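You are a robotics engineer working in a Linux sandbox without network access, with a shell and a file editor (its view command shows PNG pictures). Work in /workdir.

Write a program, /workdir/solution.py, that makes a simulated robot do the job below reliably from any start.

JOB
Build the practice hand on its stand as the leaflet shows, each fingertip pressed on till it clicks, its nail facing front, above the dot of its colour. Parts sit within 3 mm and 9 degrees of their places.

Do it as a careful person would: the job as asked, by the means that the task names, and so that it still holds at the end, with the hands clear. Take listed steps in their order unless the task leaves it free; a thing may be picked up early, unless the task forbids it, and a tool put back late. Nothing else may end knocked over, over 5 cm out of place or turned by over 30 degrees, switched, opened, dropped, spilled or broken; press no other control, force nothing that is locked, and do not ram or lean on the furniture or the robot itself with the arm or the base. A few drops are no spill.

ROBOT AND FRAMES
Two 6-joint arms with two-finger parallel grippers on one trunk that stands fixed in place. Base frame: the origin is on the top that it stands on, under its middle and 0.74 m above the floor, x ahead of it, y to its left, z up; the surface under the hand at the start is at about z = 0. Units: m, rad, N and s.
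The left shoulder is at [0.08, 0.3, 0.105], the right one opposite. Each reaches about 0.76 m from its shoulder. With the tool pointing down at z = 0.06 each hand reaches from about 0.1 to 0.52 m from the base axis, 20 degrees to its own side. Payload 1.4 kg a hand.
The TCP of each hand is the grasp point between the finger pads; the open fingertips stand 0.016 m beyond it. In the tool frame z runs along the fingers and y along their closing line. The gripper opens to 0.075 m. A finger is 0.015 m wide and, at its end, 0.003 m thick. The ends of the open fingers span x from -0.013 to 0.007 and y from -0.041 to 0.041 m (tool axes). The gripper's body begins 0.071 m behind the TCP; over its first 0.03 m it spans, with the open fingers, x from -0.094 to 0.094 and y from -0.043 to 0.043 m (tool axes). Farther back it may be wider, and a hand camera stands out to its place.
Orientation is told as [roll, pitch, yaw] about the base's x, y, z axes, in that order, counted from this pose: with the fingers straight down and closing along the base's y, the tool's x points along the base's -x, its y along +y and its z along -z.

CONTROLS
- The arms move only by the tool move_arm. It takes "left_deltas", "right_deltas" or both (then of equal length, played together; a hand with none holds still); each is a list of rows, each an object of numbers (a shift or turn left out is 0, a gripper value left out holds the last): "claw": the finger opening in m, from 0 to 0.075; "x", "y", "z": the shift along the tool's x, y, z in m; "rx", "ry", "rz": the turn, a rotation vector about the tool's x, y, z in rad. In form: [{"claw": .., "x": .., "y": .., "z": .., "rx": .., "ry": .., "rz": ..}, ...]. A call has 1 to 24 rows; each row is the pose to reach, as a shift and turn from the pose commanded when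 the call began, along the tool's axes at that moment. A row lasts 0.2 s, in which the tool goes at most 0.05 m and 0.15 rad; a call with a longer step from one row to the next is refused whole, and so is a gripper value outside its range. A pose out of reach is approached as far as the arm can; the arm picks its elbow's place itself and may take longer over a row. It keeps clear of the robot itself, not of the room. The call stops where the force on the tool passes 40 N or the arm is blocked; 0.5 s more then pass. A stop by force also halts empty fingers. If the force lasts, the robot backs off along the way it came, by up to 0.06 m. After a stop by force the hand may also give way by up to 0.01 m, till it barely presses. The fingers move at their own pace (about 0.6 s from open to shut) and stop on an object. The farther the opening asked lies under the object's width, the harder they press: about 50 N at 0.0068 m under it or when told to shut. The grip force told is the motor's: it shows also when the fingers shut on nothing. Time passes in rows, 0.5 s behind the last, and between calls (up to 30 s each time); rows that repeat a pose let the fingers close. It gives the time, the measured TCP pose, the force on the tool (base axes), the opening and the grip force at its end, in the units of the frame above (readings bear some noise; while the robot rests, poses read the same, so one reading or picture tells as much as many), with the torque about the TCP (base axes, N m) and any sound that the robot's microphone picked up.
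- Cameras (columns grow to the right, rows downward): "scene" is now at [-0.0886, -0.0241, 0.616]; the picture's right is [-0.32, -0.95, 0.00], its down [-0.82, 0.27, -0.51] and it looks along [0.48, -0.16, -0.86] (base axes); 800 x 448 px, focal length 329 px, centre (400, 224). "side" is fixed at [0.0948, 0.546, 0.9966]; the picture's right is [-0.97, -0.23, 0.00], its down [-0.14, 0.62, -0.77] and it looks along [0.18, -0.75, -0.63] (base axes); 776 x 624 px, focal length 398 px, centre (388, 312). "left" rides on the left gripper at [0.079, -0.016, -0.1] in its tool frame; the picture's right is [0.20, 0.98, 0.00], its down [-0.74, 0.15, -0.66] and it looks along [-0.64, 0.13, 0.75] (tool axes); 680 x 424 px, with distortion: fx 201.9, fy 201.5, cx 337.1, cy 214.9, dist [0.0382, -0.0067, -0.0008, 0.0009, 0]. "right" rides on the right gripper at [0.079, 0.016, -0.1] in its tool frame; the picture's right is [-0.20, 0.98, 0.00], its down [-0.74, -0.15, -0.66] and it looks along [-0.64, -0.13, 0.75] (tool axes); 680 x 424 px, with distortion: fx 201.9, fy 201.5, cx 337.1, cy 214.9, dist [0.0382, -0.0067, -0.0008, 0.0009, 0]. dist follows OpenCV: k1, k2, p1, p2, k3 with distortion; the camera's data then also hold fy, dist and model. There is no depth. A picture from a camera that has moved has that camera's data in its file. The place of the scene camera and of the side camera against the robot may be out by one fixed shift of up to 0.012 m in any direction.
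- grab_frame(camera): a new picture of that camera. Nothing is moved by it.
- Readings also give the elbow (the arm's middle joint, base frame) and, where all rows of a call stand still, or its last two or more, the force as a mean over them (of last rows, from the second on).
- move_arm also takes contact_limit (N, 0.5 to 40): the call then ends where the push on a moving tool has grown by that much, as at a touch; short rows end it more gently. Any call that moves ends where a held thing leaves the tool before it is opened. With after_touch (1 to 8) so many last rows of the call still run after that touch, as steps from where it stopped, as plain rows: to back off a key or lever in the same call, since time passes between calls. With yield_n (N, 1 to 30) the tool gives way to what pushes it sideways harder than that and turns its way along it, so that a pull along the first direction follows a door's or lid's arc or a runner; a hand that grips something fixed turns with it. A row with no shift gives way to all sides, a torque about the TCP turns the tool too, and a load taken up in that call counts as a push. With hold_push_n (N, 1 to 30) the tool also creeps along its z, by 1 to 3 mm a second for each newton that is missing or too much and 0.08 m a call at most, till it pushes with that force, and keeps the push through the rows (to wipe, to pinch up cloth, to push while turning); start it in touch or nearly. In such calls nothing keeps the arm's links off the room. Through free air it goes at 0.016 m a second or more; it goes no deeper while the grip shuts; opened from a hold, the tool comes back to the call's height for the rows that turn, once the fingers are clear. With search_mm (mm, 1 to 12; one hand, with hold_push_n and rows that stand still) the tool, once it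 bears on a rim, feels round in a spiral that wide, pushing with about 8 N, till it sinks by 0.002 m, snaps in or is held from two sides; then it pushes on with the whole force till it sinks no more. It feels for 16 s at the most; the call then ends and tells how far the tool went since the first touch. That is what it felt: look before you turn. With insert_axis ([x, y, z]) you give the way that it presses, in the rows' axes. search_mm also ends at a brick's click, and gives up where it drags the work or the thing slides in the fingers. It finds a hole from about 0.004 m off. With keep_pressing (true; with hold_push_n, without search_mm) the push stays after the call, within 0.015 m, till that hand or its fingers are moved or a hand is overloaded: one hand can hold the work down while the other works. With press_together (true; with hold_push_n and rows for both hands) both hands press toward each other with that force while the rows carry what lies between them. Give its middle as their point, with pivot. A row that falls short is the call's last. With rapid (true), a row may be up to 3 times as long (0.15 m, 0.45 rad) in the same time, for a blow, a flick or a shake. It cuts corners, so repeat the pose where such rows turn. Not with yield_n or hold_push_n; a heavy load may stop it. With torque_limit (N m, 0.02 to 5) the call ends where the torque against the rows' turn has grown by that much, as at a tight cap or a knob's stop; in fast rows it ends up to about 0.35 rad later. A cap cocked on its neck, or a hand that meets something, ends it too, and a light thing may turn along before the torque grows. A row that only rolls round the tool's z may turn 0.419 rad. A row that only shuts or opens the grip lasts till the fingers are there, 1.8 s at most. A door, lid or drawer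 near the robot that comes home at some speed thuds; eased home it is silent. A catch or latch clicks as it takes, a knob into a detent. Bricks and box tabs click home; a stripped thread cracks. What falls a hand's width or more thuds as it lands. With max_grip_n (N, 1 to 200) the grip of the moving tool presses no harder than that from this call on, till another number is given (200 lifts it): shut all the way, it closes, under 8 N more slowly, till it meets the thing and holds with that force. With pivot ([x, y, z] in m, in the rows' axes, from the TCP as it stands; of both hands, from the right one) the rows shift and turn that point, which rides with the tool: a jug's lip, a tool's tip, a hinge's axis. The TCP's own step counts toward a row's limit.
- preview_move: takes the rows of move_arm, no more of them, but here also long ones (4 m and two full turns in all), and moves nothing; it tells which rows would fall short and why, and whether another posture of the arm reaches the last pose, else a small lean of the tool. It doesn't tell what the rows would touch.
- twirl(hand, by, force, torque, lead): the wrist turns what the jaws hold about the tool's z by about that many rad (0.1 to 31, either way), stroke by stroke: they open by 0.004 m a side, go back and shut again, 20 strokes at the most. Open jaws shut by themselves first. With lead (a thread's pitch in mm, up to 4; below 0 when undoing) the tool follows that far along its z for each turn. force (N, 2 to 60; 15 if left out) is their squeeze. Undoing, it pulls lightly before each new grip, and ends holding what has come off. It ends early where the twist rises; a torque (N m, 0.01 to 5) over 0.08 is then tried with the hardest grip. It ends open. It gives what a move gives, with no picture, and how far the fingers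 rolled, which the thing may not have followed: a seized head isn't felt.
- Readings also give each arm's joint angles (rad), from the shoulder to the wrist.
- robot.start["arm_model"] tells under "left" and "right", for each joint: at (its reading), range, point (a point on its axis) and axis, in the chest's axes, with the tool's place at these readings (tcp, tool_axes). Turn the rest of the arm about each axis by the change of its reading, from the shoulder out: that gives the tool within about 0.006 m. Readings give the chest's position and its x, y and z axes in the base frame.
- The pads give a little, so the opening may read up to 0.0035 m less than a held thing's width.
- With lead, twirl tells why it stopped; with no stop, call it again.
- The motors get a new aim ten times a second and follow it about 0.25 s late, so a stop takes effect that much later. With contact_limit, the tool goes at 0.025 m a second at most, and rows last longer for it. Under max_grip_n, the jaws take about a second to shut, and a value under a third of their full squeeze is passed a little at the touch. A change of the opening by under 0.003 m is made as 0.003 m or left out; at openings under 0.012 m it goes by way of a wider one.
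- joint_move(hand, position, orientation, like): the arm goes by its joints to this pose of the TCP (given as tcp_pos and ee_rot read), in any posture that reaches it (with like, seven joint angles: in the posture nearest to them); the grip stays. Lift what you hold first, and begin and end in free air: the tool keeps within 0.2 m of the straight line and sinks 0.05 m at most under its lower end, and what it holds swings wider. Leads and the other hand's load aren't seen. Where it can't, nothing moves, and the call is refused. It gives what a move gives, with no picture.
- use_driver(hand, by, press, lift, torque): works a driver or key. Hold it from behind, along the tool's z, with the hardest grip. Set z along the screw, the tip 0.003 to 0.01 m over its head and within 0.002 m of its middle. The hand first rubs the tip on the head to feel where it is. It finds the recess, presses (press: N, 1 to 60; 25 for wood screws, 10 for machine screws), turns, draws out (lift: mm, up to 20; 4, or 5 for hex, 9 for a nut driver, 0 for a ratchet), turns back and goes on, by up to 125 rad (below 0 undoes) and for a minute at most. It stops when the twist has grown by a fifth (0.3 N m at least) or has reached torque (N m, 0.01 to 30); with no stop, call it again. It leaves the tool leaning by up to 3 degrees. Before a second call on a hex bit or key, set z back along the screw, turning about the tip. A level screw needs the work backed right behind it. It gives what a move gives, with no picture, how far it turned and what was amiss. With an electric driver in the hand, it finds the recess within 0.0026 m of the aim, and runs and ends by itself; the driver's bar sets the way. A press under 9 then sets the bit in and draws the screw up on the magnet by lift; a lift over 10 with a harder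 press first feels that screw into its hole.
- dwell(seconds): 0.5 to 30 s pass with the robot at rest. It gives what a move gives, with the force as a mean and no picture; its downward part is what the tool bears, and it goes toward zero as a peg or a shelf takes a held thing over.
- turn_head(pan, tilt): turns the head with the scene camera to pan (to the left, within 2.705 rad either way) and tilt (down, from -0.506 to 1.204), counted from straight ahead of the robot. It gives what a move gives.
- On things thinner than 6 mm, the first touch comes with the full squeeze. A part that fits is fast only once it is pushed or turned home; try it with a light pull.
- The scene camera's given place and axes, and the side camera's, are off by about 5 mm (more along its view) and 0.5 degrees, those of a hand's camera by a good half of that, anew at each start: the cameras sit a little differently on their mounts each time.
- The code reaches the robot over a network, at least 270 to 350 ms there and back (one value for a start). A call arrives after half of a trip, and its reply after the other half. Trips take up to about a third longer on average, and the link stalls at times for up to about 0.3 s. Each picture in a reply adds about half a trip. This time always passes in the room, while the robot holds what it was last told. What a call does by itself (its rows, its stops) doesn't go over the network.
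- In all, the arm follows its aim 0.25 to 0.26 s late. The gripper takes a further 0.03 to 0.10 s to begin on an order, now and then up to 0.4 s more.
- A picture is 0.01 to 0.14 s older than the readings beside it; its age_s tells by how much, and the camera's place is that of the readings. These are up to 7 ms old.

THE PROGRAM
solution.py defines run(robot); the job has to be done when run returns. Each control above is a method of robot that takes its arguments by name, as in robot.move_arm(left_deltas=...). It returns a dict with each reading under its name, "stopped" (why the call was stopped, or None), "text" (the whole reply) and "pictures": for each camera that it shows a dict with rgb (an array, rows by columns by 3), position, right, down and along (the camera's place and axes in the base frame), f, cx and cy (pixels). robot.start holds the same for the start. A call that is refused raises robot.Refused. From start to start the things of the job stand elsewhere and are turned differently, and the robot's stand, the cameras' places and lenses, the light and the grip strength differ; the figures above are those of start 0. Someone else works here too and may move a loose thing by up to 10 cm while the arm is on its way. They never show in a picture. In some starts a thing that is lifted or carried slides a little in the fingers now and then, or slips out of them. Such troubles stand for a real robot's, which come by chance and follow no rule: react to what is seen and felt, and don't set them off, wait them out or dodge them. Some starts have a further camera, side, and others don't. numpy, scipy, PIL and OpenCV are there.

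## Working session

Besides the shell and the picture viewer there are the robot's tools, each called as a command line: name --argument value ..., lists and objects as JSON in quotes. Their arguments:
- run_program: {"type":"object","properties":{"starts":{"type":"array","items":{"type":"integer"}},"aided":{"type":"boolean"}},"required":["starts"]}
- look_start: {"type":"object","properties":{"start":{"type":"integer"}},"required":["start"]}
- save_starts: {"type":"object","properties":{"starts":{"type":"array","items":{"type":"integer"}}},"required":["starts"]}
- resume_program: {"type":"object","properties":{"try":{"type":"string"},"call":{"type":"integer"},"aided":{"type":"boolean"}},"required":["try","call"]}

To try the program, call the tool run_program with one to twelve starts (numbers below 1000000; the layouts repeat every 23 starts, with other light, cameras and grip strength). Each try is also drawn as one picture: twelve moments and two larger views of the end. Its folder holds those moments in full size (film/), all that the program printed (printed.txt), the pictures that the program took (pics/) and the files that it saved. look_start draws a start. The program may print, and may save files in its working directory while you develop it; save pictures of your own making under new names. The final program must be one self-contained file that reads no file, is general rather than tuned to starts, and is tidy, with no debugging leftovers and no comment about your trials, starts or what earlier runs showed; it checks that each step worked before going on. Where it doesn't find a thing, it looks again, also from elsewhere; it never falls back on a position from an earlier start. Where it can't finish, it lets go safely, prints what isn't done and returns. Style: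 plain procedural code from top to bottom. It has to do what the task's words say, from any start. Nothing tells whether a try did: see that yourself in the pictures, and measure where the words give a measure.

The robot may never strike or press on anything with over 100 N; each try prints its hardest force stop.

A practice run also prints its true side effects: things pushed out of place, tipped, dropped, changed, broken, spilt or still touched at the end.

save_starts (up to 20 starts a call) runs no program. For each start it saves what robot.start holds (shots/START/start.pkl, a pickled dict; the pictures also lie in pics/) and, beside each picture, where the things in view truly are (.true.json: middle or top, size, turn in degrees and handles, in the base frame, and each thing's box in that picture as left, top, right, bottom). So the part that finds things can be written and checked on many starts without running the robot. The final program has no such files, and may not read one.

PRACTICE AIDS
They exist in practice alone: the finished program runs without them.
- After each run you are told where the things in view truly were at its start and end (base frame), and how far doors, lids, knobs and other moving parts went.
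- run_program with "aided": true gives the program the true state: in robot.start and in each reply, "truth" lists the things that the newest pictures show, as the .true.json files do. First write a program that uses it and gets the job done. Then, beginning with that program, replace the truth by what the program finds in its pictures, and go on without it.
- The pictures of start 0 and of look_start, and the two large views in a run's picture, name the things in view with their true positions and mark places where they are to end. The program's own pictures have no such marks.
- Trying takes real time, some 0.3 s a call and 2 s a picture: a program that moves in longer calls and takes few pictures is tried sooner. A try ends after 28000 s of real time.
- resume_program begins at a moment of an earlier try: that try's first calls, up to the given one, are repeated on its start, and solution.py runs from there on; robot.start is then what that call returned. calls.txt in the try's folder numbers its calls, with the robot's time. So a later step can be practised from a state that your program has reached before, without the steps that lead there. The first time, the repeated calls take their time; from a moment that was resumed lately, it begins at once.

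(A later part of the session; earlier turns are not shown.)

```bash
cd /workdir; cat src/h_move.py src/i_plan.py src/i_regrip.py
```

```text
# ---------------------------------------------------------------- moving
# A joint stays behind its aim by its friction, so each aim is set ahead by the lag last seen in that direction.

PLAY = np.array([8, 19, 18, 21, 21, 13]) * 0.001
STICKING = 0.0025
ROW_KEYS = ('x', 'y', 'z', 'rx', 'ry', 'rz')
JOINT_SETS = [np.flatnonzero(k >> np.arange(6) & 1) for k in range(64)]


def require(condition, trouble):
    if not condition:
        raise RuntimeError(trouble)


def attempt(step, *details):
    """Do a step, and tell whether it worked."""
    try:
        step(*details)
    except RuntimeError as trouble:
        print(f'Trouble in {step.__name__}: {trouble}.')
        return False
    return True


def take_aim(job, hand):
    """Set the arm's aim to where the arm is, so that it is known again."""
    reading, arm = job['reading'], job['arms'][hand]
    arm.update(aim=arm['read'], effort=np.zeros(6))
    try:
        note(job, job['robot'].joint_move(hand=hand, position=list(reading[hand + '_tcp_pos']), orientation=list(reading[hand + '_ee_rot'])))
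        arm['aim_known'] = True
    except job['robot'].Refused:
        arm['aim_known'] = False


def send(job, hand, aims, claw=None, stride=1.0, **options):
    """Take the arm's aim through these joint angles, with rows added where a step is too long for one."""
    arm, steps = job['arms'][hand], []
    require(np.isfinite(aims).all(), 'a pose is out of reach')
    aims = [arm['aim'], *np.clip(aims, LOWEST + 0.004, HIGHEST - 0.004)]
    for a, b in zip(aims, aims[1:]):
        step = offset(forward(FOOT[hand], a), forward(FOOT[hand], b))
        count = int(max(norm(step[:3]) / 0.042, norm(step[3:]) / 0.13, abs(b - a).max() / 0.25) / stride) + 1
        steps += list(np.linspace(a, b, count + 1)[1:])
    for k in range(0, len(steps), 24):
        now = forward(FOOT[hand], arm['aim'])
        rows = [dict(zip(ROW_KEYS, offset(now, T).tolist())) for T in forward(FOOT[hand], np.array(steps[k:k + 24]))]
        rows = rows if claw is None else [dict(row, claw=float(np.clip(claw, 0, 0.075))) for row in rows]
        note(job, job['robot'].move_arm(**{hand + '_deltas': rows}, **options))
        arm['aim'], text = steps[k:k + 24][-1], job['reading']['text']
        stopped = job['reading']['stopped'] or ('it fell short' if 'short by' in text else None)
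        job['clicks'] += 'click' in text or 'snap' in text
        if stopped:
            arm['refused'].append(arm['read'])
            take_aim(job, hand)
        require(not stopped, f'the move was stopped ({stopped})')


def lag_of(arm, way):
    """The lead that joints need to go their way (1 or -1), or to rest midway (0)."""
    return arm['lag'].mean(0) + way * np.diff(arm['lag'], axis=0)[0] / 2


def follow(job, hand, path, claw=None, stride=1.0):
    """Take the links through these angles and leave them at rest."""
    arm, path = job['arms'][hand], np.array(path)
    require(np.isfinite(path).all(), 'a pose is out of reach')
    last, going, way, aims = joints_of(job, hand), np.zeros(6), arm['way'], []
    for q, read in zip(path, path - misreading(arm) - sag(path)):
        moving = (abs(q - last) > 0.0008) | (np.sign(q - last) == going)
        going, last = np.where(moving, np.sign(q - last), going), np.where(moving, q, last)
        way = np.where(going == 0, way, going)
        aims.append(read + BACKLASH * way + lag_of(arm, going))
    wanted = aims[-1] - lag_of(arm, going)
    arm.update(way=way, effort=np.zeros(6))
    send(job, hand, aims + aims[-1:] * 2 + [wanted + lag_of(arm, 0)], claw, stride)
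    short = np.clip(wanted - arm['read'], -0.008, 0.008)
    arm['lag'] += 0.4 * short * np.array([going < 0, going > 0])
    arm['lag'] = np.clip(arm['lag'], PLAY * [[-2.0], [0.1]], PLAY * [[-0.1], [2.0]])


def straight(job, hand, T, step=0.006):
    """Joint angles that take the tool from where it is to T in a straight line."""
    now = where(job, hand)
    way, about = T[:3, 3] - now[:3, 3], offset(now, T)[3:]
    count = int(max(norm(way) / step, norm(about) / (6 * step))) + 1
    return backward(foot_of(job, hand), np.array([pose(now[:3, :3] @ turn(about * t), now[:3, 3] + way * t) for t in np.arange(1, count + 1) / count]))


def trim(job, hand, riding, goal, allowed, times=4):
    """Bring a pose that rides on the tool to the goal by turning few joints, since each one stops a little off."""
    for _ in range(times):
        q, T = joints_of(job, hand), where(job, hand) @ riding
        error, slopes = offset(T, goal) / allowed, joint_slopes(foot_of(job, hand), q, T) / allowed[:, None]
        best, least = np.zeros(6), error @ error - 1
        for joints in JOINT_SETS[1:]:
            change = np.zeros(6)
            change[joints] = np.linalg.lstsq(slopes[:, joints], error, rcond=None)[0]
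            left = norm(error - slopes @ change) ** 2 + ((0.7 * STICKING * slopes[:, joints]) ** 2).sum() + (norm(change) / 0.05) ** 2
            if left < least:
                best, least = change, left
        if not best.any():
            return
        follow(job, hand, [q + best])


def bear(job, hand, riding, steps):
    """Push with a point that rides on the tool: each step is a pose for it and a force and torque in its axes."""
    arm, foot, aims = job['arms'][hand], foot_of(job, hand), []
    for T, wrench in steps:
        q, above = backward(foot, np.array([T, T @ shift(0, 0, 0.004)]) @ inverse(riding))
        require(np.isfinite([q, above]).all(), 'a pose is out of reach')
        arm.update(effort=joint_slopes(foot, q, T).T @ wrench, way=np.sign(q - above))
        aims.append(q - misreading(arm) - sag(q, arm['effort']) + BACKLASH * arm['way'] + lag_of(arm, np.clip((q - above) / 0.003, -1, 1)) + arm['effort'] / STIFFNESS)
    send(job, hand, aims)


def relax(job, hand):
    """Stop pushing, and leave the links where they are."""
    arm = job['arms'][hand]
    read = arm['read'] + arm['sag'] - sag(arm['read'])
    arm['effort'] = np.zeros(6)
    send(job, hand, [read + lag_of(arm, 0)] * 2)


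# ---------------------------------------------------------------- finding ways

FREE = 0.022
JOINT_REACH = np.array([0.45, 0.45, 0.4, 0.27, 0.2, 0.14])


def carried_balls(job, hand, gap):
    held = job['arms'][hand]['holds']
    balls = gripper_balls(hand, gap)
    return balls if held is None else np.vstack([balls, load_balls(held, job['things'][held]['pose'])])


def between(a, b, step=0.012):
    return np.linspace(a, b, int(norm((b - a) * JOINT_REACH) / step) + 2)


def way_out(job, hand, q, gap):
    """The straight way (joint angles, from q on) that leads best from a tight spot into free air."""
    foot, balls, obstacles = foot_of(job, hand), carried_balls(job, hand, gap), surroundings(job, hand)
    T, steps = forward(foot, q), np.arange(0, 0.125, 0.007)
    inward = unit((foot[:3, 3] - T[:3, 3]) * [1, 1, 0])
    best, most = q[None], -np.inf
    for way in (-T[:3, 2], EZ - T[:3, 2], EZ, EZ + inward, EZ - inward, EZ - T[:3, 2] - T[:3, 0], EZ - T[:3, 2] + T[:3, 0]):
        chain = backward(foot, np.array([moved(T, d * unit(way)) for d in steps]))
        room = room_for(job, hand, chain, balls, obstacles, FREE)
        worst = np.minimum.accumulate(room)
        gain = np.where(worst >= min(0.5 * room[0], room[0] - 0.001), room + 3 * (worst - room[0]) - 0.04 * steps, -np.inf)
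        if gain.max() > most + 0.002:
            best, most = chain[:gain.argmax() + 1], gain.max()
        if most > FREE - 0.004:
            break
    return best


def find_way(job, hand, start, goal, gap):
    """Corners (joint angles) of a free way from start to goal; None if none is found."""
    foot, random = foot_of(job, hand), job['random']
    balls, obstacles = carried_balls(job, hand, gap), surroundings(job, hand)
    misread = misreading(job['arms'][hand])
    ends = np.clip([start, goal], LOWEST + misread + 0.031, HIGHEST + misread - 0.031)
    slack = room_for(job, hand, ends, balls, obstacles)
    slack = np.minimum(0.7 * slack, slack - 0.001)

    def is_free(q):
        need = (slack + 0.12 * norm((q[:, None] - ends) * JOINT_REACH)).min(1)
        return room_for(job, hand, q, balls, obstacles) >= np.minimum(need, 0.027)

    if is_free(between(*ends)).all():
        return list(ends)
    nodes = [backward(foot, np.array([moved(T, d * way) for T in forward(foot, ends) for way in (EZ, -T[:3, 2]) for d in (0.03, 0.06, 0.12)]))]
    for count in (150, 500):
        share = random.uniform(-0.3, 1.3, (count, 1)).clip(0, 1)
        nodes.append(ends[0] + share * (goal - ends[0]) + random.uniform(0.15, 1, (count, 1)) * random.normal([0, -0.2, -0.2, -0.2, 0, 0], 0.45, (count, 6)))
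        q = np.vstack(nodes)
        q = q[~np.isnan(q).any(1)]
        q = np.vstack([ends, q[is_free(q)]])
        length, checked = norm((q[:, None] - q) * JOINT_REACH) ** 1.2 + 0.04, set()
        for _ in range(count):
            cost, before = dijkstra(length, indices=0, return_predecessors=True)
            if np.isinf(cost[1]):
                break
            chain = [1]
            while chain[0] != 0:
                chain.insert(0, before[chain[0]])
            for a, b in zip(chain, chain[1:]):
                if (a, b) not in checked and not is_free(between(q[a], q[b])).all():
                    length[a, b] = length[b, a] = 0
                    break
                checked.add((a, b))
            else:
                return list(q[chain])
    return None


def get_clear(job, hand):
    """Leave a tight spot."""
    chain = way_out(job, hand, joints_of(job, hand), job['arms'][hand]['gap'])
    if len(chain) > 1:
        follow(job, hand, chain[1:])


def is_parked(job, hand):
    return abs(joints_of(job, hand) - PARKED[hand]).max() < 0.15


def park(job, hand):
    if not is_parked(job, hand):
        go_to(job, hand, PARKED[hand])


def travel(job, hand, goal, claw=None):
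    park(job, OTHER[hand])
    go_to(job, hand, goal, claw)


def go_to(job, hand, goal, claw=None):
    """Take the arm to the goal (joint angles) through free air."""
    get_clear(job, hand)
    corners = find_way(job, hand, joints_of(job, hand), goal, max(job['arms'][hand]['gap'], claw or 0))
    require(corners is not None, 'there is no free way')
    follow(job, hand, [q for a, b in zip(corners, corners[1:]) for q in [*between(a, b, 0.045)[1:], b]], claw)


# ---------------------------------------------------------------- choosing grips

BACK_OFF = 0.022
SLACK, LEEWAY = 0.003, 0.0014


def peg_length(name):
    return abs(peg_of(name)[2]) * MM


def half_width(name, z, around):
    """Half the width of a part's body at height z (mm), along a line turned from front-to-back."""
    rows = SHAPES[name]['lofts'][0] / MM
    a, b, r = (np.interp(z, rows[:, 0], rows[:, k]) for k in (1, 2, 3))
    return (a - r) * abs(np.sin(around * DEG)) + (b - r) * abs(np.cos(around * DEG)) + r


def grip_spots(name):
    """Where a part can be held: height (mm), turn of the closing line from front-to-back (degrees), depth in the jaws (mm), cost."""
    if name == 'wrist':
        return [(z, around, depth, around / 90) for z in (32, 22) for around in (0, 90) for depth in (1, 8)]
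    if name == 'palm':
        return [(z, around, depth, cost) for z, around, cost in ((68, 0, 0), (52, 0, 0.1), (36, 0, 0.4), (0, 90, 3), (-4, 90, 3)) for depth in (1, 8)]
    if name in FINGERS:
        length = FINGERS[name][0]
        spots = [(length - 7, 9, 0.3), (length - 13, 6, 0.1), (0.6 * length, 2, 0), (0.6 * length, 11, 0.4)]
        return [(z, around, depth, cost + 0.5 * abs(np.sin(2 * around * DEG))) for z, depth, cost in spots for around in range(-75, 91, 15)]
    spots = [(11, 7, 0), (13, 10, 0.2), (11, 12.5, 0.6)]
    return [(z, around, depth, cost + 3 * abs(np.sin(2 * around * DEG))) for z, depth, cost in spots for around in range(-75, 91, 15)]


def grips_on(name):
    """Tool poses in a part's axes that hold it, with the width between the jaws and a cost for each."""
    tilts = np.r_[-120:-60:10, -60:61:5, 70:121:10]
    leans = np.array([spin(EY, -tilt * DEG) @ pose(POINTING_DOWN) for tilt in tilts])
    tools, widths, costs = [], [], []
    for z, around, depth, cost in grip_spots(name):
        width = round(4 * half_width(name, max(z, 5), around)) / 2 * MM
        for half_turn in (0, 180):
            each = shift(0, 0, z * MM) @ spin(EZ, (around + half_turn) * DEG) @ leans @ shift((0.5 + 0.2 * depth) * MM, 0, -depth * MM)
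            fits = clearance([obstacle(SHAPES[name], np.eye(4))], balls_at(each, gripper_balls('left', width + 0.008)), 0.01) > 0.0015
            tools.append(each[fits])
            widths.append(np.full(fits.sum(), width))
            costs.append(cost + ((tilts[fits] - 10) / 60) ** 2)
    return dict(tool=np.concatenate(tools), width=np.concatenate(widths), cost=np.concatenate(costs))


def grip_costs(job, hand, name, grips, place, obstacles=None):
    """What it costs to take or leave a part at a place with each grip; without obstacles, a quick guess."""
    tools, foot = where(job, place['on']) @ place['seat'] @ grips['tool'], foot_of(job, hand)
    rows = np.flatnonzero((tools[:, 2] @ CORNER_BALLS[0].T - CORNER_BALLS[1]).min(1) > 0)
    opening = LEEWAY if place['final'] else SLACK
    stages = [(tools[rows], opening), (tools[rows] @ shift(0, 0, -BACK_OFF), opening), (shift(0, 0, peg_length(name) + 0.012) @ tools[rows], -0.001)]
    angles = np.array([backward(foot, T) for T, _ in stages])
    frames = link_frames(foot, angles[0])
    effort = torques(frames, frames[-1][:, :3, 3], -25 * EZ * (place['final'] and name in TIPS))
    read = np.vstack([angles, [angles[0] + effort / STIFFNESS]]) - misreading(job['arms'][hand])
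    ease = np.nan_to_num(np.minimum(read - LOWEST, HIGHEST - read).min((0, 2)))
    room = np.where(ease > 0.05, 0.012, -1.0)
    if obstacles is not None:
        for q, opening in zip([*angles, angles[:2].mean(0)], [opening, opening, -0.001, opening]):
            for width in np.unique(grips['width']):
                some = np.flatnonzero((room > 0.0006) & (grips['width'][rows] == width))
                room[some] = np.minimum(room[some], room_for(job, hand, q[some], gripper_balls(hand, width + 2 * opening), obstacles, 0.012))
    costs = np.full(len(tools), np.inf, np.float32)
    cost = 0.002 / np.maximum(room, 0.0006) + 0.04 / np.maximum(ease, 0.05) + 0.3 * norm(effort[:, 3:]) + 0.6 * (obstacles is None)
    costs[rows] = np.where(room > 0.0006, cost, np.inf)
    return costs


CORNER_BALLS = np.array([(5, 0, 16, 1000), (-94, 0, -49, 1000), (88, 0, -113, 1000), (-44, 50, -79, 1000), (-44, -50, -79, 1000)]) * MM, np.array([0, 0, 24, 12, 12]) * MM


# ---------------------------------------------------------------- planning the way of a part

def resting_places(job, name):
    """Where a part can be put down to be taken anew: in its socket on the holder, or on a holder's top."""
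    places, now, things = [], where(job, name), surroundings(job, 'left', [name, *HOLDERS])
    if name not in TIPS:
        places += [dict(on=STORES[name][0], seat=STORES[name][1] @ spin(EZ, half), socket=True, cost=3) for half in (0, np.pi)]
    attitudes = [(np.eye(4), 2)] * (name in TIPS) + [(pose(now[:3, :3]), 2.5)] * int(abs(now[2, 2]) < 0.2)
    for T, cost in attitudes:
        T = moved(T, -carry(T, SHAPES[name]['centre']) * [1, 1, 0] - carry(T, SHAPES[name]['hull'])[:, 2].min() * EZ)
        span = norm(carry(T, SHAPES[name]['hull'])[:, :2]).max()
        for holder in HOLDERS:
            sockets = np.array([S[:3, 3] for on, S in STORES.values() if on == holder])
            for at in [np.array([x, y, 0]) for x in np.array([-1, 0, 1]) * (0.088 - span) for y in np.array([-1, 0, 1]) * (0.108 - span)]:
                ball = np.r_[carry(where(job, holder), at), span][None, None]
                if norm(sockets - at).min() > span + 0.018 and clearance(things, ball)[0] > 0.012:
                    places += [dict(on=holder, seat=shift(*at) @ spin(EZ, yaw) @ T, socket=False, cost=cost) for yaw in np.arange(0, 360, 30) * DEG + job['random'].random()]
    return [dict(place, final=False) for place in places]


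def cheapest_chain(costs, grip_cost, place_cost, goals):
    """The cheapest way from the first place to a goal in at most three moves, as (cost, [(from, grip, to), ...])."""
    best, chains = np.r_[0, np.full(len(costs) - 1, np.inf)], [[]] * len(costs)
    for _ in range(3):
        taking = best[:, None] + costs
        source = taking.argmin(0)
        leaving = taking.min(0) + grip_cost + costs + place_cost[:, None]
        grip = leaving.argmin(1)
        better = leaving.min(1) < best
        chains = [chains[source[grip[k]]] + [(source[grip[k]], grip[k], k)] if better[k] else chains[k] for k in range(len(costs))]
        best = np.minimum(best, leaving.min(1))
    goal = min(goals, key=lambda k: best[k])
    return best[goal], chains[goal]


def plan_moves(job, name):
    """The moves (hand, grip, place) that bring a part to its seat; empty if there are none."""
    grips, (on, seat) = grips_on(name), SEATS[name]
    count = len(grips['cost'])
    places = [dict(on=None, seat=where(job, name), final=False, cost=0)]
    places += [dict(on=on, seat=T, socket=True, final=True, cost=0) for T in alike(name, seat)]
    goals, obstacles = range(1, len(places)), [surroundings(job, hand, [name]) for hand in HANDS]
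    costs, checked = np.zeros((0, 2 * count), np.float32), set()
    for limit in (5.5, np.inf):
        costs = np.vstack([costs] + [np.concatenate([grip_costs(job, hand, name, grips, place) for hand in HANDS]) for place in places[len(costs):]])
        while True:
            cost, chain = cheapest_chain(costs, np.tile(grips['cost'], 2), np.array([place['cost'] for place in places]), goals)
            doubtful = {(k, grip // count) for a, grip, b in chain for k in (a, b)} - checked
            if not doubtful:
                break
            for k, side in doubtful:
                costs[k, side * count:][:count] = grip_costs(job, HANDS[side], name, grips, places[k], obstacles[side])
            checked |= doubtful
        if cost < limit:
            return [(HANDS[grip // count], {key: value[grip % count] for key, value in grips.items()}, dict(places[b], total=cost)) for _, grip, b in chain]
        places += resting_places(job, name)
    return []
```

```bash
cd /workdir; cat src/k_hands.py src/m_run.py src/e_shapes.py
```

```text
# ---------------------------------------------------------------- taking a part and putting it in its place

IN_SOCKET = doubt(0.3, 1.5, tilt=0.9, height=0.25)


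def in_tool_axes(job, hand, name, spread):
    """Let a held part have moved in the jaws, by a spread given along the tool's axes at the TCP."""
    at, change = job['things'][name]['at'], swing(where(job, hand), where(job, name))
    job['cov'][at, at] += change @ np.diag(spread ** 2) @ change.T


def make_sure(job, hand, name):
    """Look, and make sure that a thing is where it is taken to be, or at least near by."""
    view = look(job, hand)
    thing, root = job['things'][name], name
    if thing['on'] == hand:
        require(job['arms'][hand]['gap'] > 0.008, f'the {name} has left the jaws')
        spread = swing(where(job, hand), where(job, name)) * np.array([3, 0.1, 3, 10, 150, 10]) * MM
    else:
        while job['things'][root]['seat'] is not None and job['things'][root]['on'] is not None:
            root = job['things'][root]['on']
        spread = np.diag(doubt(5, 3, 0.05, 0.1)) if root in PLATES else np.diag(doubt(3, 12))
    if support(view, root) < 0.45 and search_near(job, view, root, spread):
        view = look(job, hand)
    require(thing['on'] == hand or min(support(view, root), support(view, name) + 0.1) > 0.25, f'the {name} is not where it was')


def grasp(job, hand, name, grip):
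    """Close the jaws on a part."""
    arm, claw = job['arms'][hand], min(grip['width'] + 2 * SLACK, 0.075)

    def tool(back):
        return where(job, name) @ grip['tool'] @ shift(0, 0, -back)

    travel(job, hand, way_out(job, hand, backward(foot_of(job, hand), tool(BACK_OFF)), claw)[-1], claw)
    make_sure(job, hand, name)
    follow(job, hand, straight(job, hand, tool(BACK_OFF), 0.008))
    make_sure(job, hand, name)
    trim(job, hand, np.eye(4), tool(BACK_OFF), np.array([1.5, 0.7, 3, 25, 25, 25]) * MM, 2)
    follow(job, hand, straight(job, hand, tool(0)))
    look(job, hand)
    trim(job, hand, np.eye(4), tool(0), np.array([0.9, 0.6, 1.2, 15, 20, 20]) * MM, 3)
    send(job, hand, [arm['aim']], claw=0, max_grip_n=7)
    send(job, hand, [arm['aim']] * 2, claw=0, max_grip_n=200)
    if abs(arm['gap'] - grip['width']) > 0.005:
        back_away(job, hand, claw)
        require(False, f'the jaws did not close on the {name}')
    hand_over(job, name, hand)
    arm['holds'] = name
    in_tool_axes(job, hand, name, np.array([0.4, 1.0, 0.4, 25, 15, 25]) * MM)
    look(job, hand)


def lift(job, hand, name):
    follow(job, hand, straight(job, hand, moved(where(job, hand), (peg_length(name) + 0.008) * EZ), 0.003))
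    in_tool_axes(job, hand, name, np.array([0.3, 0.3, 0.3, 10, 15, 10]) * MM)
    make_sure(job, hand, name)


def back_away(job, hand, claw):
    """Open the jaws and draw back."""
    arm = job['arms'][hand]
    relax(job, hand)
    send(job, hand, [arm['aim']] * 2, claw=claw)
    follow(job, hand, straight(job, hand, where(job, hand) @ shift(0, 0, -BACK_OFF), 0.005))


def carry_over(job, hand, name, on, seat, height):
    """Bring the held part to this height over a place."""
    def tool():
        return shift(0, 0, height) @ where(job, on) @ seat @ inverse(job['things'][name]['pose'])

    travel(job, hand, way_out(job, hand, backward(foot_of(job, hand), tool()), job['arms'][hand]['gap'])[-1])
    in_tool_axes(job, hand, name, np.array([0.2, 0.1, 0.2, 4, 6, 4]) * MM)
    make_sure(job, hand, on)
    make_sure(job, hand, name)
    follow(job, hand, straight(job, hand, tool()))


def set_down(job, hand, name, on, seat):
    """Stand or lay the held part on a holder's top."""
    carry_over(job, hand, name, on, seat, 0.005)
    look(job, hand)
    trim(job, hand, job['things'][name]['pose'], shift(0, 0, 0.003) @ where(job, on) @ seat, np.array([2, 2, 2, 25, 25, 25]) * MM)
    height = carry(inverse(where(job, on)) @ where(job, name), SHAPES[name]['hull'])[:, 2].min()
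    follow(job, hand, straight(job, hand, shift(0, 0, -height - 0.0015) @ where(job, hand), 0.002))


def lead_of(name):
    """The pose of the end with which a part goes on or in, in the part's axes."""
    return shift(0, 0, 0 if name in TIPS else -peg_length(name))


def misfit(job, name, on, seat):
    """How far a part's leading end is from where it ends up, in the seat's axes."""
    return offset(where(job, on) @ seat @ lead_of(name), where(job, name) @ lead_of(name))


def land(job, hand, name, on, seat, aside):
    """Hover over a socket and lower the part into its mouth by the shoulder alone, which leaves the other joints still."""
    depth, foot = peg_length(name), foot_of(job, hand)
    for height in (0.003, 0.002):
        look(job, hand)
        goal = where(job, on) @ seat @ lead_of(name) @ shift(*aside, depth + height)
        sinking = joint_slopes(foot, joints_of(job, hand), goal)[:, 1]
        sinking = sinking / -sinking[2]
        riding = job['things'][name]['pose'] @ lead_of(name)
        trim(job, hand, riding, nudged(goal, -(height + 0.001) * sinking * [1, 1, 0, 1, 1, 1]), np.array([0.35, 0.35, 1.0, 12, 12, 20]) * MM)
    q = joints_of(job, hand)
    turn_by = (misfit(job, name, on, seat)[2] - depth + 0.004) / -joint_slopes(foot, q, goal)[2, 1]
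    follow(job, hand, [q + np.eye(6)[1] * turn_by * share for share in (0.5, 1)])


def push(job, hand, name, on, seat, steps):
    """Push a held part along its seat's axis: each step is a height, a downward force, two sideways forces and a twist."""
    end = where(job, on) @ seat @ lead_of(name)
    bear(job, hand, job['things'][name]['pose'] @ lead_of(name),
         [(end @ shift(0, 0, height), np.array([x, y, -down, 0, 0, twist])) for height, down, x, y, twist in steps])
    return misfit(job, name, on, seat)


def slide_home(job, hand, name, on, seat, enough):
    """Ease a part from the mouth of its socket down towards its seat, wiggling where it catches; gives the height left."""
    now, wiggles = misfit(job, name, on, seat), [1.5, 2.5, 3.5, 5]
    while now[2] > enough and norm(now[:2]) < 0.004:
        before, low = now[2], max(now[2] - 0.005, -0.002)
        now = push(job, hand, name, on, seat, [((before + low) / 2, 1, 0, 0, 0)] + [(low, 2, 0, 0, 0)] * 2)
        if now[2] > max(enough, before - 0.0012):
            if not wiggles:
                break
            force, low = wiggles.pop(0), now[2] - 0.003
            rounds = np.repeat([0, 180, 90, 270, 45, 225, 135, 315], 2) * DEG
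            now = push(job, hand, name, on, seat, [(low, 3, force * np.cos(t), force * np.sin(t), 0.1 * force * np.sin(2 * t + 1)) for t in rounds] + [(low, 3, 0, 0, 0)] * 2)
    return now[2]


def insert(job, hand, name, on, seat):
    """Put the held part into its socket, or a tip over its stud."""
    depth, enough = peg_length(name), 0.006 if name in TIPS else 0.0012
    carry_over(job, hand, name, on, seat, depth + 0.006)
    for k, twist in enumerate((0, 0, 5, -5, 0, 10, -10, 3, -3, 15, -15, 0)):
        turned = seat @ spin(EZ, twist * DEG)
        aside = 0.0004 * np.sqrt(max(k - 1, 0)) * np.array([np.cos(2.4 * k), np.sin(2.4 * k)])
        land(job, hand, name, on, turned, aside)
        if misfit(job, name, on, turned)[2] < depth - 0.0015 and slide_home(job, hand, name, on, turned, enough) < enough:
            return
        relax(job, hand)
        shake(job, on)
        follow(job, hand, straight(job, hand, where(job, on) @ turned @ shift(0, 0, depth + 0.005) @ inverse(job['things'][name]['pose'])))
        make_sure(job, hand, name)
    require(False, f'the {name} does not go in')


def press(job, hand, name):
    """Press a tip on till it clicks."""
    on, seat = SEATS[name]
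    clicks = job['clicks']
    for force in range(6, 29, 3):
        push(job, hand, name, on, seat, [(misfit(job, name, on, seat)[2] - 0.002, force, 0, 0, 0)] * 3)
        if job['clicks'] > clicks:
            return True
    return False


def let_go(job, hand, name, place, grip):
    """Leave the held part at its place."""
    arm, on = job['arms'][hand], place['on']
    if place['socket']:
        put(job, name, on, SEATS[name][1] if place['final'] else place['seat'], IN_SOCKET)
        shake(job, on)
    else:
        hand_over(job, name, on)
        job['things'][name]['pose'] = moved(job['things'][name]['pose'], -carry(job['things'][name]['pose'], SHAPES[name]['hull'])[:, 2].min() * EZ)
        loosen(job, name, doubt(1.5, 4))
    arm['holds'] = None
    back_away(job, hand, max(grip['width'], arm['gap'] + 0.0007) + 2 * (LEEWAY if place['final'] else SLACK))
    make_sure(job, hand, name)


# ---------------------------------------------------------------- the job

STEPS = (['wrist'], ['palm'], ['thumb', 'little finger', 'ring finger', 'index finger', 'long finger'],
         ['red tip', 'blue tip', 'teal tip', 'pink tip', 'yellow tip'])


def survey(job):
    """Look over the whole table and find everything anew."""
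    aside = np.eye(6)[0] * 0.15 * np.sin(2.4 * job['surveys'])
    job['surveys'] += 1
    shots = []
    for hand in HANDS:
        for q in SURVEYS[hand]:
            swing_to(job, hand, q + aside)
            shots.append(take_shot(job, hand))
        swing_to(job, hand, PARKED[hand])
    for name in known(job):
        forget(job, name)
    find_plates(job, shots, list(PLATES))
    require(set(PLATES) <= set(known(job)), 'the leaflet, the stand or a holder is not seen')
    tell_holders(job, shots)
    find_in_place(job, shots)
    map_clutter(job, shots)
    find_loose(job, shots)
    require(not missing(job), 'the ' + ', '.join(missing(job)) + ' cannot be found')


def move_part(job, hand, name, grip, place):
    """Take a part and put it at a place."""
    grasp(job, hand, name, grip)
    lift(job, hand, name)
    (insert if place['socket'] else set_down)(job, hand, name, place['on'], place['seat'])
    if place['final']:
        job['placed'].add(name)
        if name not in TIPS or press(job, hand, name):
            job['done'].add(name)
    let_go(job, hand, name, place, grip)


def build(job):
    """Do what is left of the leaflet's steps."""
    for step in STEPS:
        while not job['done'].issuperset(step):
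            plans = ((name, plan_moves(job, name)) for name in step if name not in job['done'])
            name, moves = next((each for each in plans if each[1]), (None, None))
            require(moves, 'there is no way to take the next part')
            move_part(job, moves[0][0], name, *moves[0][1:])


def get_ready(job):
    for hand in HANDS:
        take_aim(job, hand)
        rise(job, hand)
        swing_to(job, hand, PARKED[hand])


# ---------------------------------------------------------------- the things of the job (mm)
# A part's origin lies where it rests on its seat; z is up, -y its front, +x the thumb's side.
# A loft is a stack of rounded rectangles, each given as: z, half length, half width, corner radius, x, y.

FINGERS = {'thumb': (30, 10.75), 'index finger': (50, 9.0), 'long finger': (62, 9.0), 'ring finger': (50, 9.0), 'little finger': (34, 8.0)}
TIPS = {'red tip': (RED, 9.6), 'pink tip': (PINK, 8.1), 'yellow tip': (YELLOW, 8.1), 'teal tip': (TEAL, 8.1), 'blue tip': (BLUE, 7.67)}
PLATES = {'leaflet': 24, 'stand': 24, 'finger holder': 16, 'palm holder': 20}
HOLDERS = ('finger holder', 'palm holder')
SOCKETS = dict(zip(FINGERS, [(61, 0, 50), (33, 0, 82), (11, 0, 82), (-11, 0, 82), (-33, 0, 82)]))
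FINGER_GIRTH = [(0, 0.94), (0.1, 0.975), (0.33, 0.942), (0.58, 0.985), (0.85, 0.9), (1, 0.862)]
OVAL = 0.947
TIP_GIRTH = [(0, 0.978), (6, 0.995), (12, 0.993), (18, 0.935), (23, 0.765), (25.5, 0.52), (26.9, 0.11)]
NAIL = [(9, 3.0, -7.9, 0.55), (11, 5.95, -7.75, 1.9), (18, 7.05, -7.7, 3.05), (26, 6.65, -7.3, 2.65), (32, 4.95, -7.0, 1.25), (35, 2.5, -6.7, 0.2), (36, 0.8, -6.8, 0.2)]
WRIST = [(0, 28.8, 19.65), (1.5, 29.9, 20.45), (10.6, 29.15, 19.8), (22.2, 27.8, 18.85), (32.7, 27.6, 17.8), (42, 27.9, 17.0)]
PALM = [(0, 27.6, 16.9, 0), (5.7, 29.6, 16.75, 0.1), (19.2, 35.5, 16.4, 1.6), (40.4, 41.05, 15.6, 0), (61.7, 45.05, 14.9, 0), (79.8, 45.9, 12.9, 0.1), (82, 43.3, 10.7, 0)]
THUMB_BALL = [(8, 9.4, 9.4, 26.0), (17.3, 17.05, 14.9, 33.9), (32, 17.8, 14.0, 51.2), (42.2, 14.8, 12.6, 57.8), (50, 11.1, 10.9, 61.0)]
# Pegs: half length, half width, height; the holes for them are a little wider, and both are chamfered.
WRIST_TENON, PALM_TENON, PEG, STUD = (14.95, 9.95, -16), (13.9, 6.95, -20), (5.15, 4.0, -14), (3.85, 2.9, 9)
HOLE_PLAY, HOLE_CHAMFER, PEG_CHAMFER = 0.33, 1.0, 0.7
# A jaw's cross sections: z, x of its back and front edge, thickness at the back and at the front.
JAW = np.array([(-66, -94, 7, 14, 26), (-49, -94, 6, 12, 26.5), (-36, -65, 6, 9, 20), (-27, -50, 6, 7, 15.5), (-9, -27, 6, 4.5, 6.5), (16, -6.5, 5, 2.8, 2.8)])

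# Each part's place in the finished hand, in the leaflet's order: what it sits on, and where.
SEATS = {'wrist': ('stand', shift(0, 8 * MM, 0)), 'palm': ('wrist', shift(0, 0, 42 * MM)),
         **{name: ('palm', shift(*np.array(at) * MM)) for name, at in SOCKETS.items()},
         **{tip: (finger, shift(0, 0, FINGERS[finger][0] * MM)) for tip, finger in zip(TIPS, FINGERS)}}
# Where the parts are kept, unless they have been left lying about.
STORES = {'wrist': ('palm holder', shift(0, -55 * MM, 0)), 'palm': ('palm holder', shift(-12.6 * MM, 50 * MM, 4 * MM)),
          **{name: ('finger holder', shift(x * MM, 50 * MM, 2 * MM)) for name, x in zip(FINGERS, (-39, 78, 39, -78, 0))},
          **{name: ('finger holder', shift(x * MM, -50 * MM, 0)) for name, x in zip(TIPS, (0, 39, -78, 78, -39))}}


def loft(rows, x=0.0, y=0.0, z=0.0):
    return np.array([(*row, 0, 0)[:6] for row in rows], float) + [z, 0, 0, 0, x, y]


def oblong(z, a, b, x=0.0, y=0.0):
    return ring(z, a, b, 0.3, x, y, n=1)


def peg_of(name):
    return STUD if name in TIPS else PEG if name in FINGERS else PALM_TENON if name == 'palm' else WRIST_TENON


def alike(name, T):
    """The poses in which a part looks and fits as it does at T."""
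    return [T] if name in TIPS or name == 'palm' else [T, T @ spin(EZ, np.pi)]


def peg(size, z=0.0):
    a, b, height = size
    c = np.sign(height) * PEG_CHAMFER
    return STEEL, loft(sorted([(0, a, b, 1.0), (height - c, a, b, 1.0), (height, a - abs(c), b - abs(c), 0.4)]), z=z)


def hole(size, around, x, y, z):
    play = 2 * HOLE_PLAY if around == GREY else HOLE_PLAY
    a, b, facing = size[0] + play, size[1] + play, 1 if size[2] < 0 else -1
    return [(HOLE, around, oblong(z - facing * HOLE_CHAMFER, a, b, x, y)[::facing], 1),
            (HOLE, around, oblong(z, a + HOLE_CHAMFER, b + HOLE_CHAMFER, x, y)[::facing], -1)]


def built(lofts, marks=(), extra=(), facets=6):
    pieces = [(colour, np.vstack([ring(*row, n=facets if row[3] > 2 else 2) for row in rows[k:k + 2]]))
              for colour, rows in lofts if colour is not None for k in range(len(rows) - 1)]
    shape = solid(pieces + list(extra), marks)
    shape['lofts'] = [rows * MM for _, rows in lofts]
    for key, points in (('hull', shape['bulk']), ('coloured', np.vstack([points for colour, points in pieces + list(extra) if colour != STEEL]))):
        shape[key] = points[ConvexHull(points).vertices]
    shape['blur'] = np.diag(np.r_[[0.12 * MM] * 3, [0.15 * MM / shape['radius']] * 3] ** 2)
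    return shape


def stand_shape():
    marks = hole(WRIST_TENON, PURPLE, 0, 8, 0) + [(WHITE, PURPLE, oblong(0, 71.1, 12.1, 0, -36), 0)]
    marks += [(colour, WHITE, ring(0, 8.5, 8.5, 8.5, x, -36), 0) for (colour, _), (x, _, _) in zip(TIPS.values(), SOCKETS.values())]
    return built([(PURPLE, loft([(-22, 75, 55, 12.2), (-1, 75, 55, 12.2), (0, 74, 54, 11.2)]))], marks)


def on_leaflet(points):
    """Points of the sheet (x, height) on its leaning board; its drawing of the stand's dots lies where the stand has them."""
    return np.c_[points[:, 0], 0.528 * points[:, 1] - 0.040, points[:, 1]]


def leaflet_shape():
    marks = [(colour, WHITE, on_leaflet(ring(0, 8, 7, 7, x, 7)), 0) for (colour, _), x in zip(TIPS.values(), (57, 32, 12, -8.5, -29))]
    marks += [(PURPLE, WHITE, on_leaflet(ring(0, 68.5, 44.5, 9, 1.5, 37.5)), 0)]
    shape = built([(WHITE, loft([(-24, 210, 97, 1, -123, 44.4), (241, 210, 3, 1, -123, 90.4)]))], marks)
    return dict(shape, blur=np.diag(doubt(2, 1) ** 2))


def holder_shape(name):
    kept = {part: T[:2, 3] / MM for part, (on, T) in STORES.items() if on == name}
    pins = [(GREY, loft([(0, 2.6, 1.8, 0.5), (7, 2.6, 1.8, 0.5)], *at)) for part, at in kept.items() if part in TIPS]
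    holes = [mark for part, at in kept.items() if part not in TIPS for mark in hole(peg_of(part), GREY, *at, 0)]
    return built([(GREY, loft([(0.8 - PLATES[name], 100, 120, 10), (0, 100, 120, 10)]))] + pins, holes)


def wrist_shape():
    return built([(SKIN, loft([(z, a, b, b * 0.999) for z, a, b in WRIST])), peg(WRIST_TENON)], hole(PALM_TENON, SKIN, 0, 0, 42))


def palm_shape():
    lofts = [(SKIN, loft([(z, a, b, b * 0.985, x) for z, a, b, x in rows])) for rows in (PALM, THUMB_BALL)]
    return built(lofts + [peg(PALM_TENON)], [mark for at in SOCKETS.values() for mark in hole(PEG, SKIN, *at)])


def finger_shape(length, girth):
    body = loft([(t * length, girth * s, girth * s * OVAL, girth * s * OVAL) for t, s in FINGER_GIRTH])
    return built([(SKIN, body), peg(PEG), peg(STUD, length)], facets=5)


def tip_shape(colour, girth):
    body = loft([(z, 8 * s, 8 * s * OVAL, 8 * s * OVAL) for z, s in TIP_GIRTH]) * np.r_[1, [girth / 8] * 5]
    t = np.array([-1, -1, -0.67, -0.33, 0, 0.33, 0.67, 1, 1])
    back = np.r_[0.6, np.zeros(7), 0.6]
    nail = np.vstack([np.c_[t * w * girth / 8, (y + curl * t * t + back) * girth / 8, z + 0 * t] for z, w, y, curl in NAIL]) * MM
    nail_room = loft([(z, w, 0.45 * w, 0.45 * w, 0, y + 0.45 * w) for z, w, y, _ in NAIL]) * np.r_[1, [girth / 8] * 5]
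    return built([(SKIN, body), (None, nail_room)], hole(STUD, SKIN, 0, 0, 0), [(colour, nail)], facets=5)


def jaw_shape(side):
    rims = [np.array([(back, 0, z), (front, 0, z), (back, thin, z), (front, thick, z)]) * [MM, side * MM, MM] for z, back, front, thin, thick in JAW]
    return solid([(DARK, np.vstack(rims[k:k + 2])) for k in range(len(rims) - 1)])


SHAPES = {'leaflet': leaflet_shape(), 'stand': stand_shape(), 'finger holder': holder_shape('finger holder'), 'palm holder': holder_shape('palm holder'),
          'wrist': wrist_shape(), 'palm': palm_shape(), **{name: finger_shape(*size) for name, size in FINGERS.items()},
          **{name: tip_shape(*look) for name, look in TIPS.items()}}
JAWS = {side: jaw_shape(side) for side in (-1, 1)}
GRIPPER = solid([(DARK, np.array([(x, y, z) for x in (-94, 9) for y in (-65, 65) for z in (-61, -200)]) * MM)])
```

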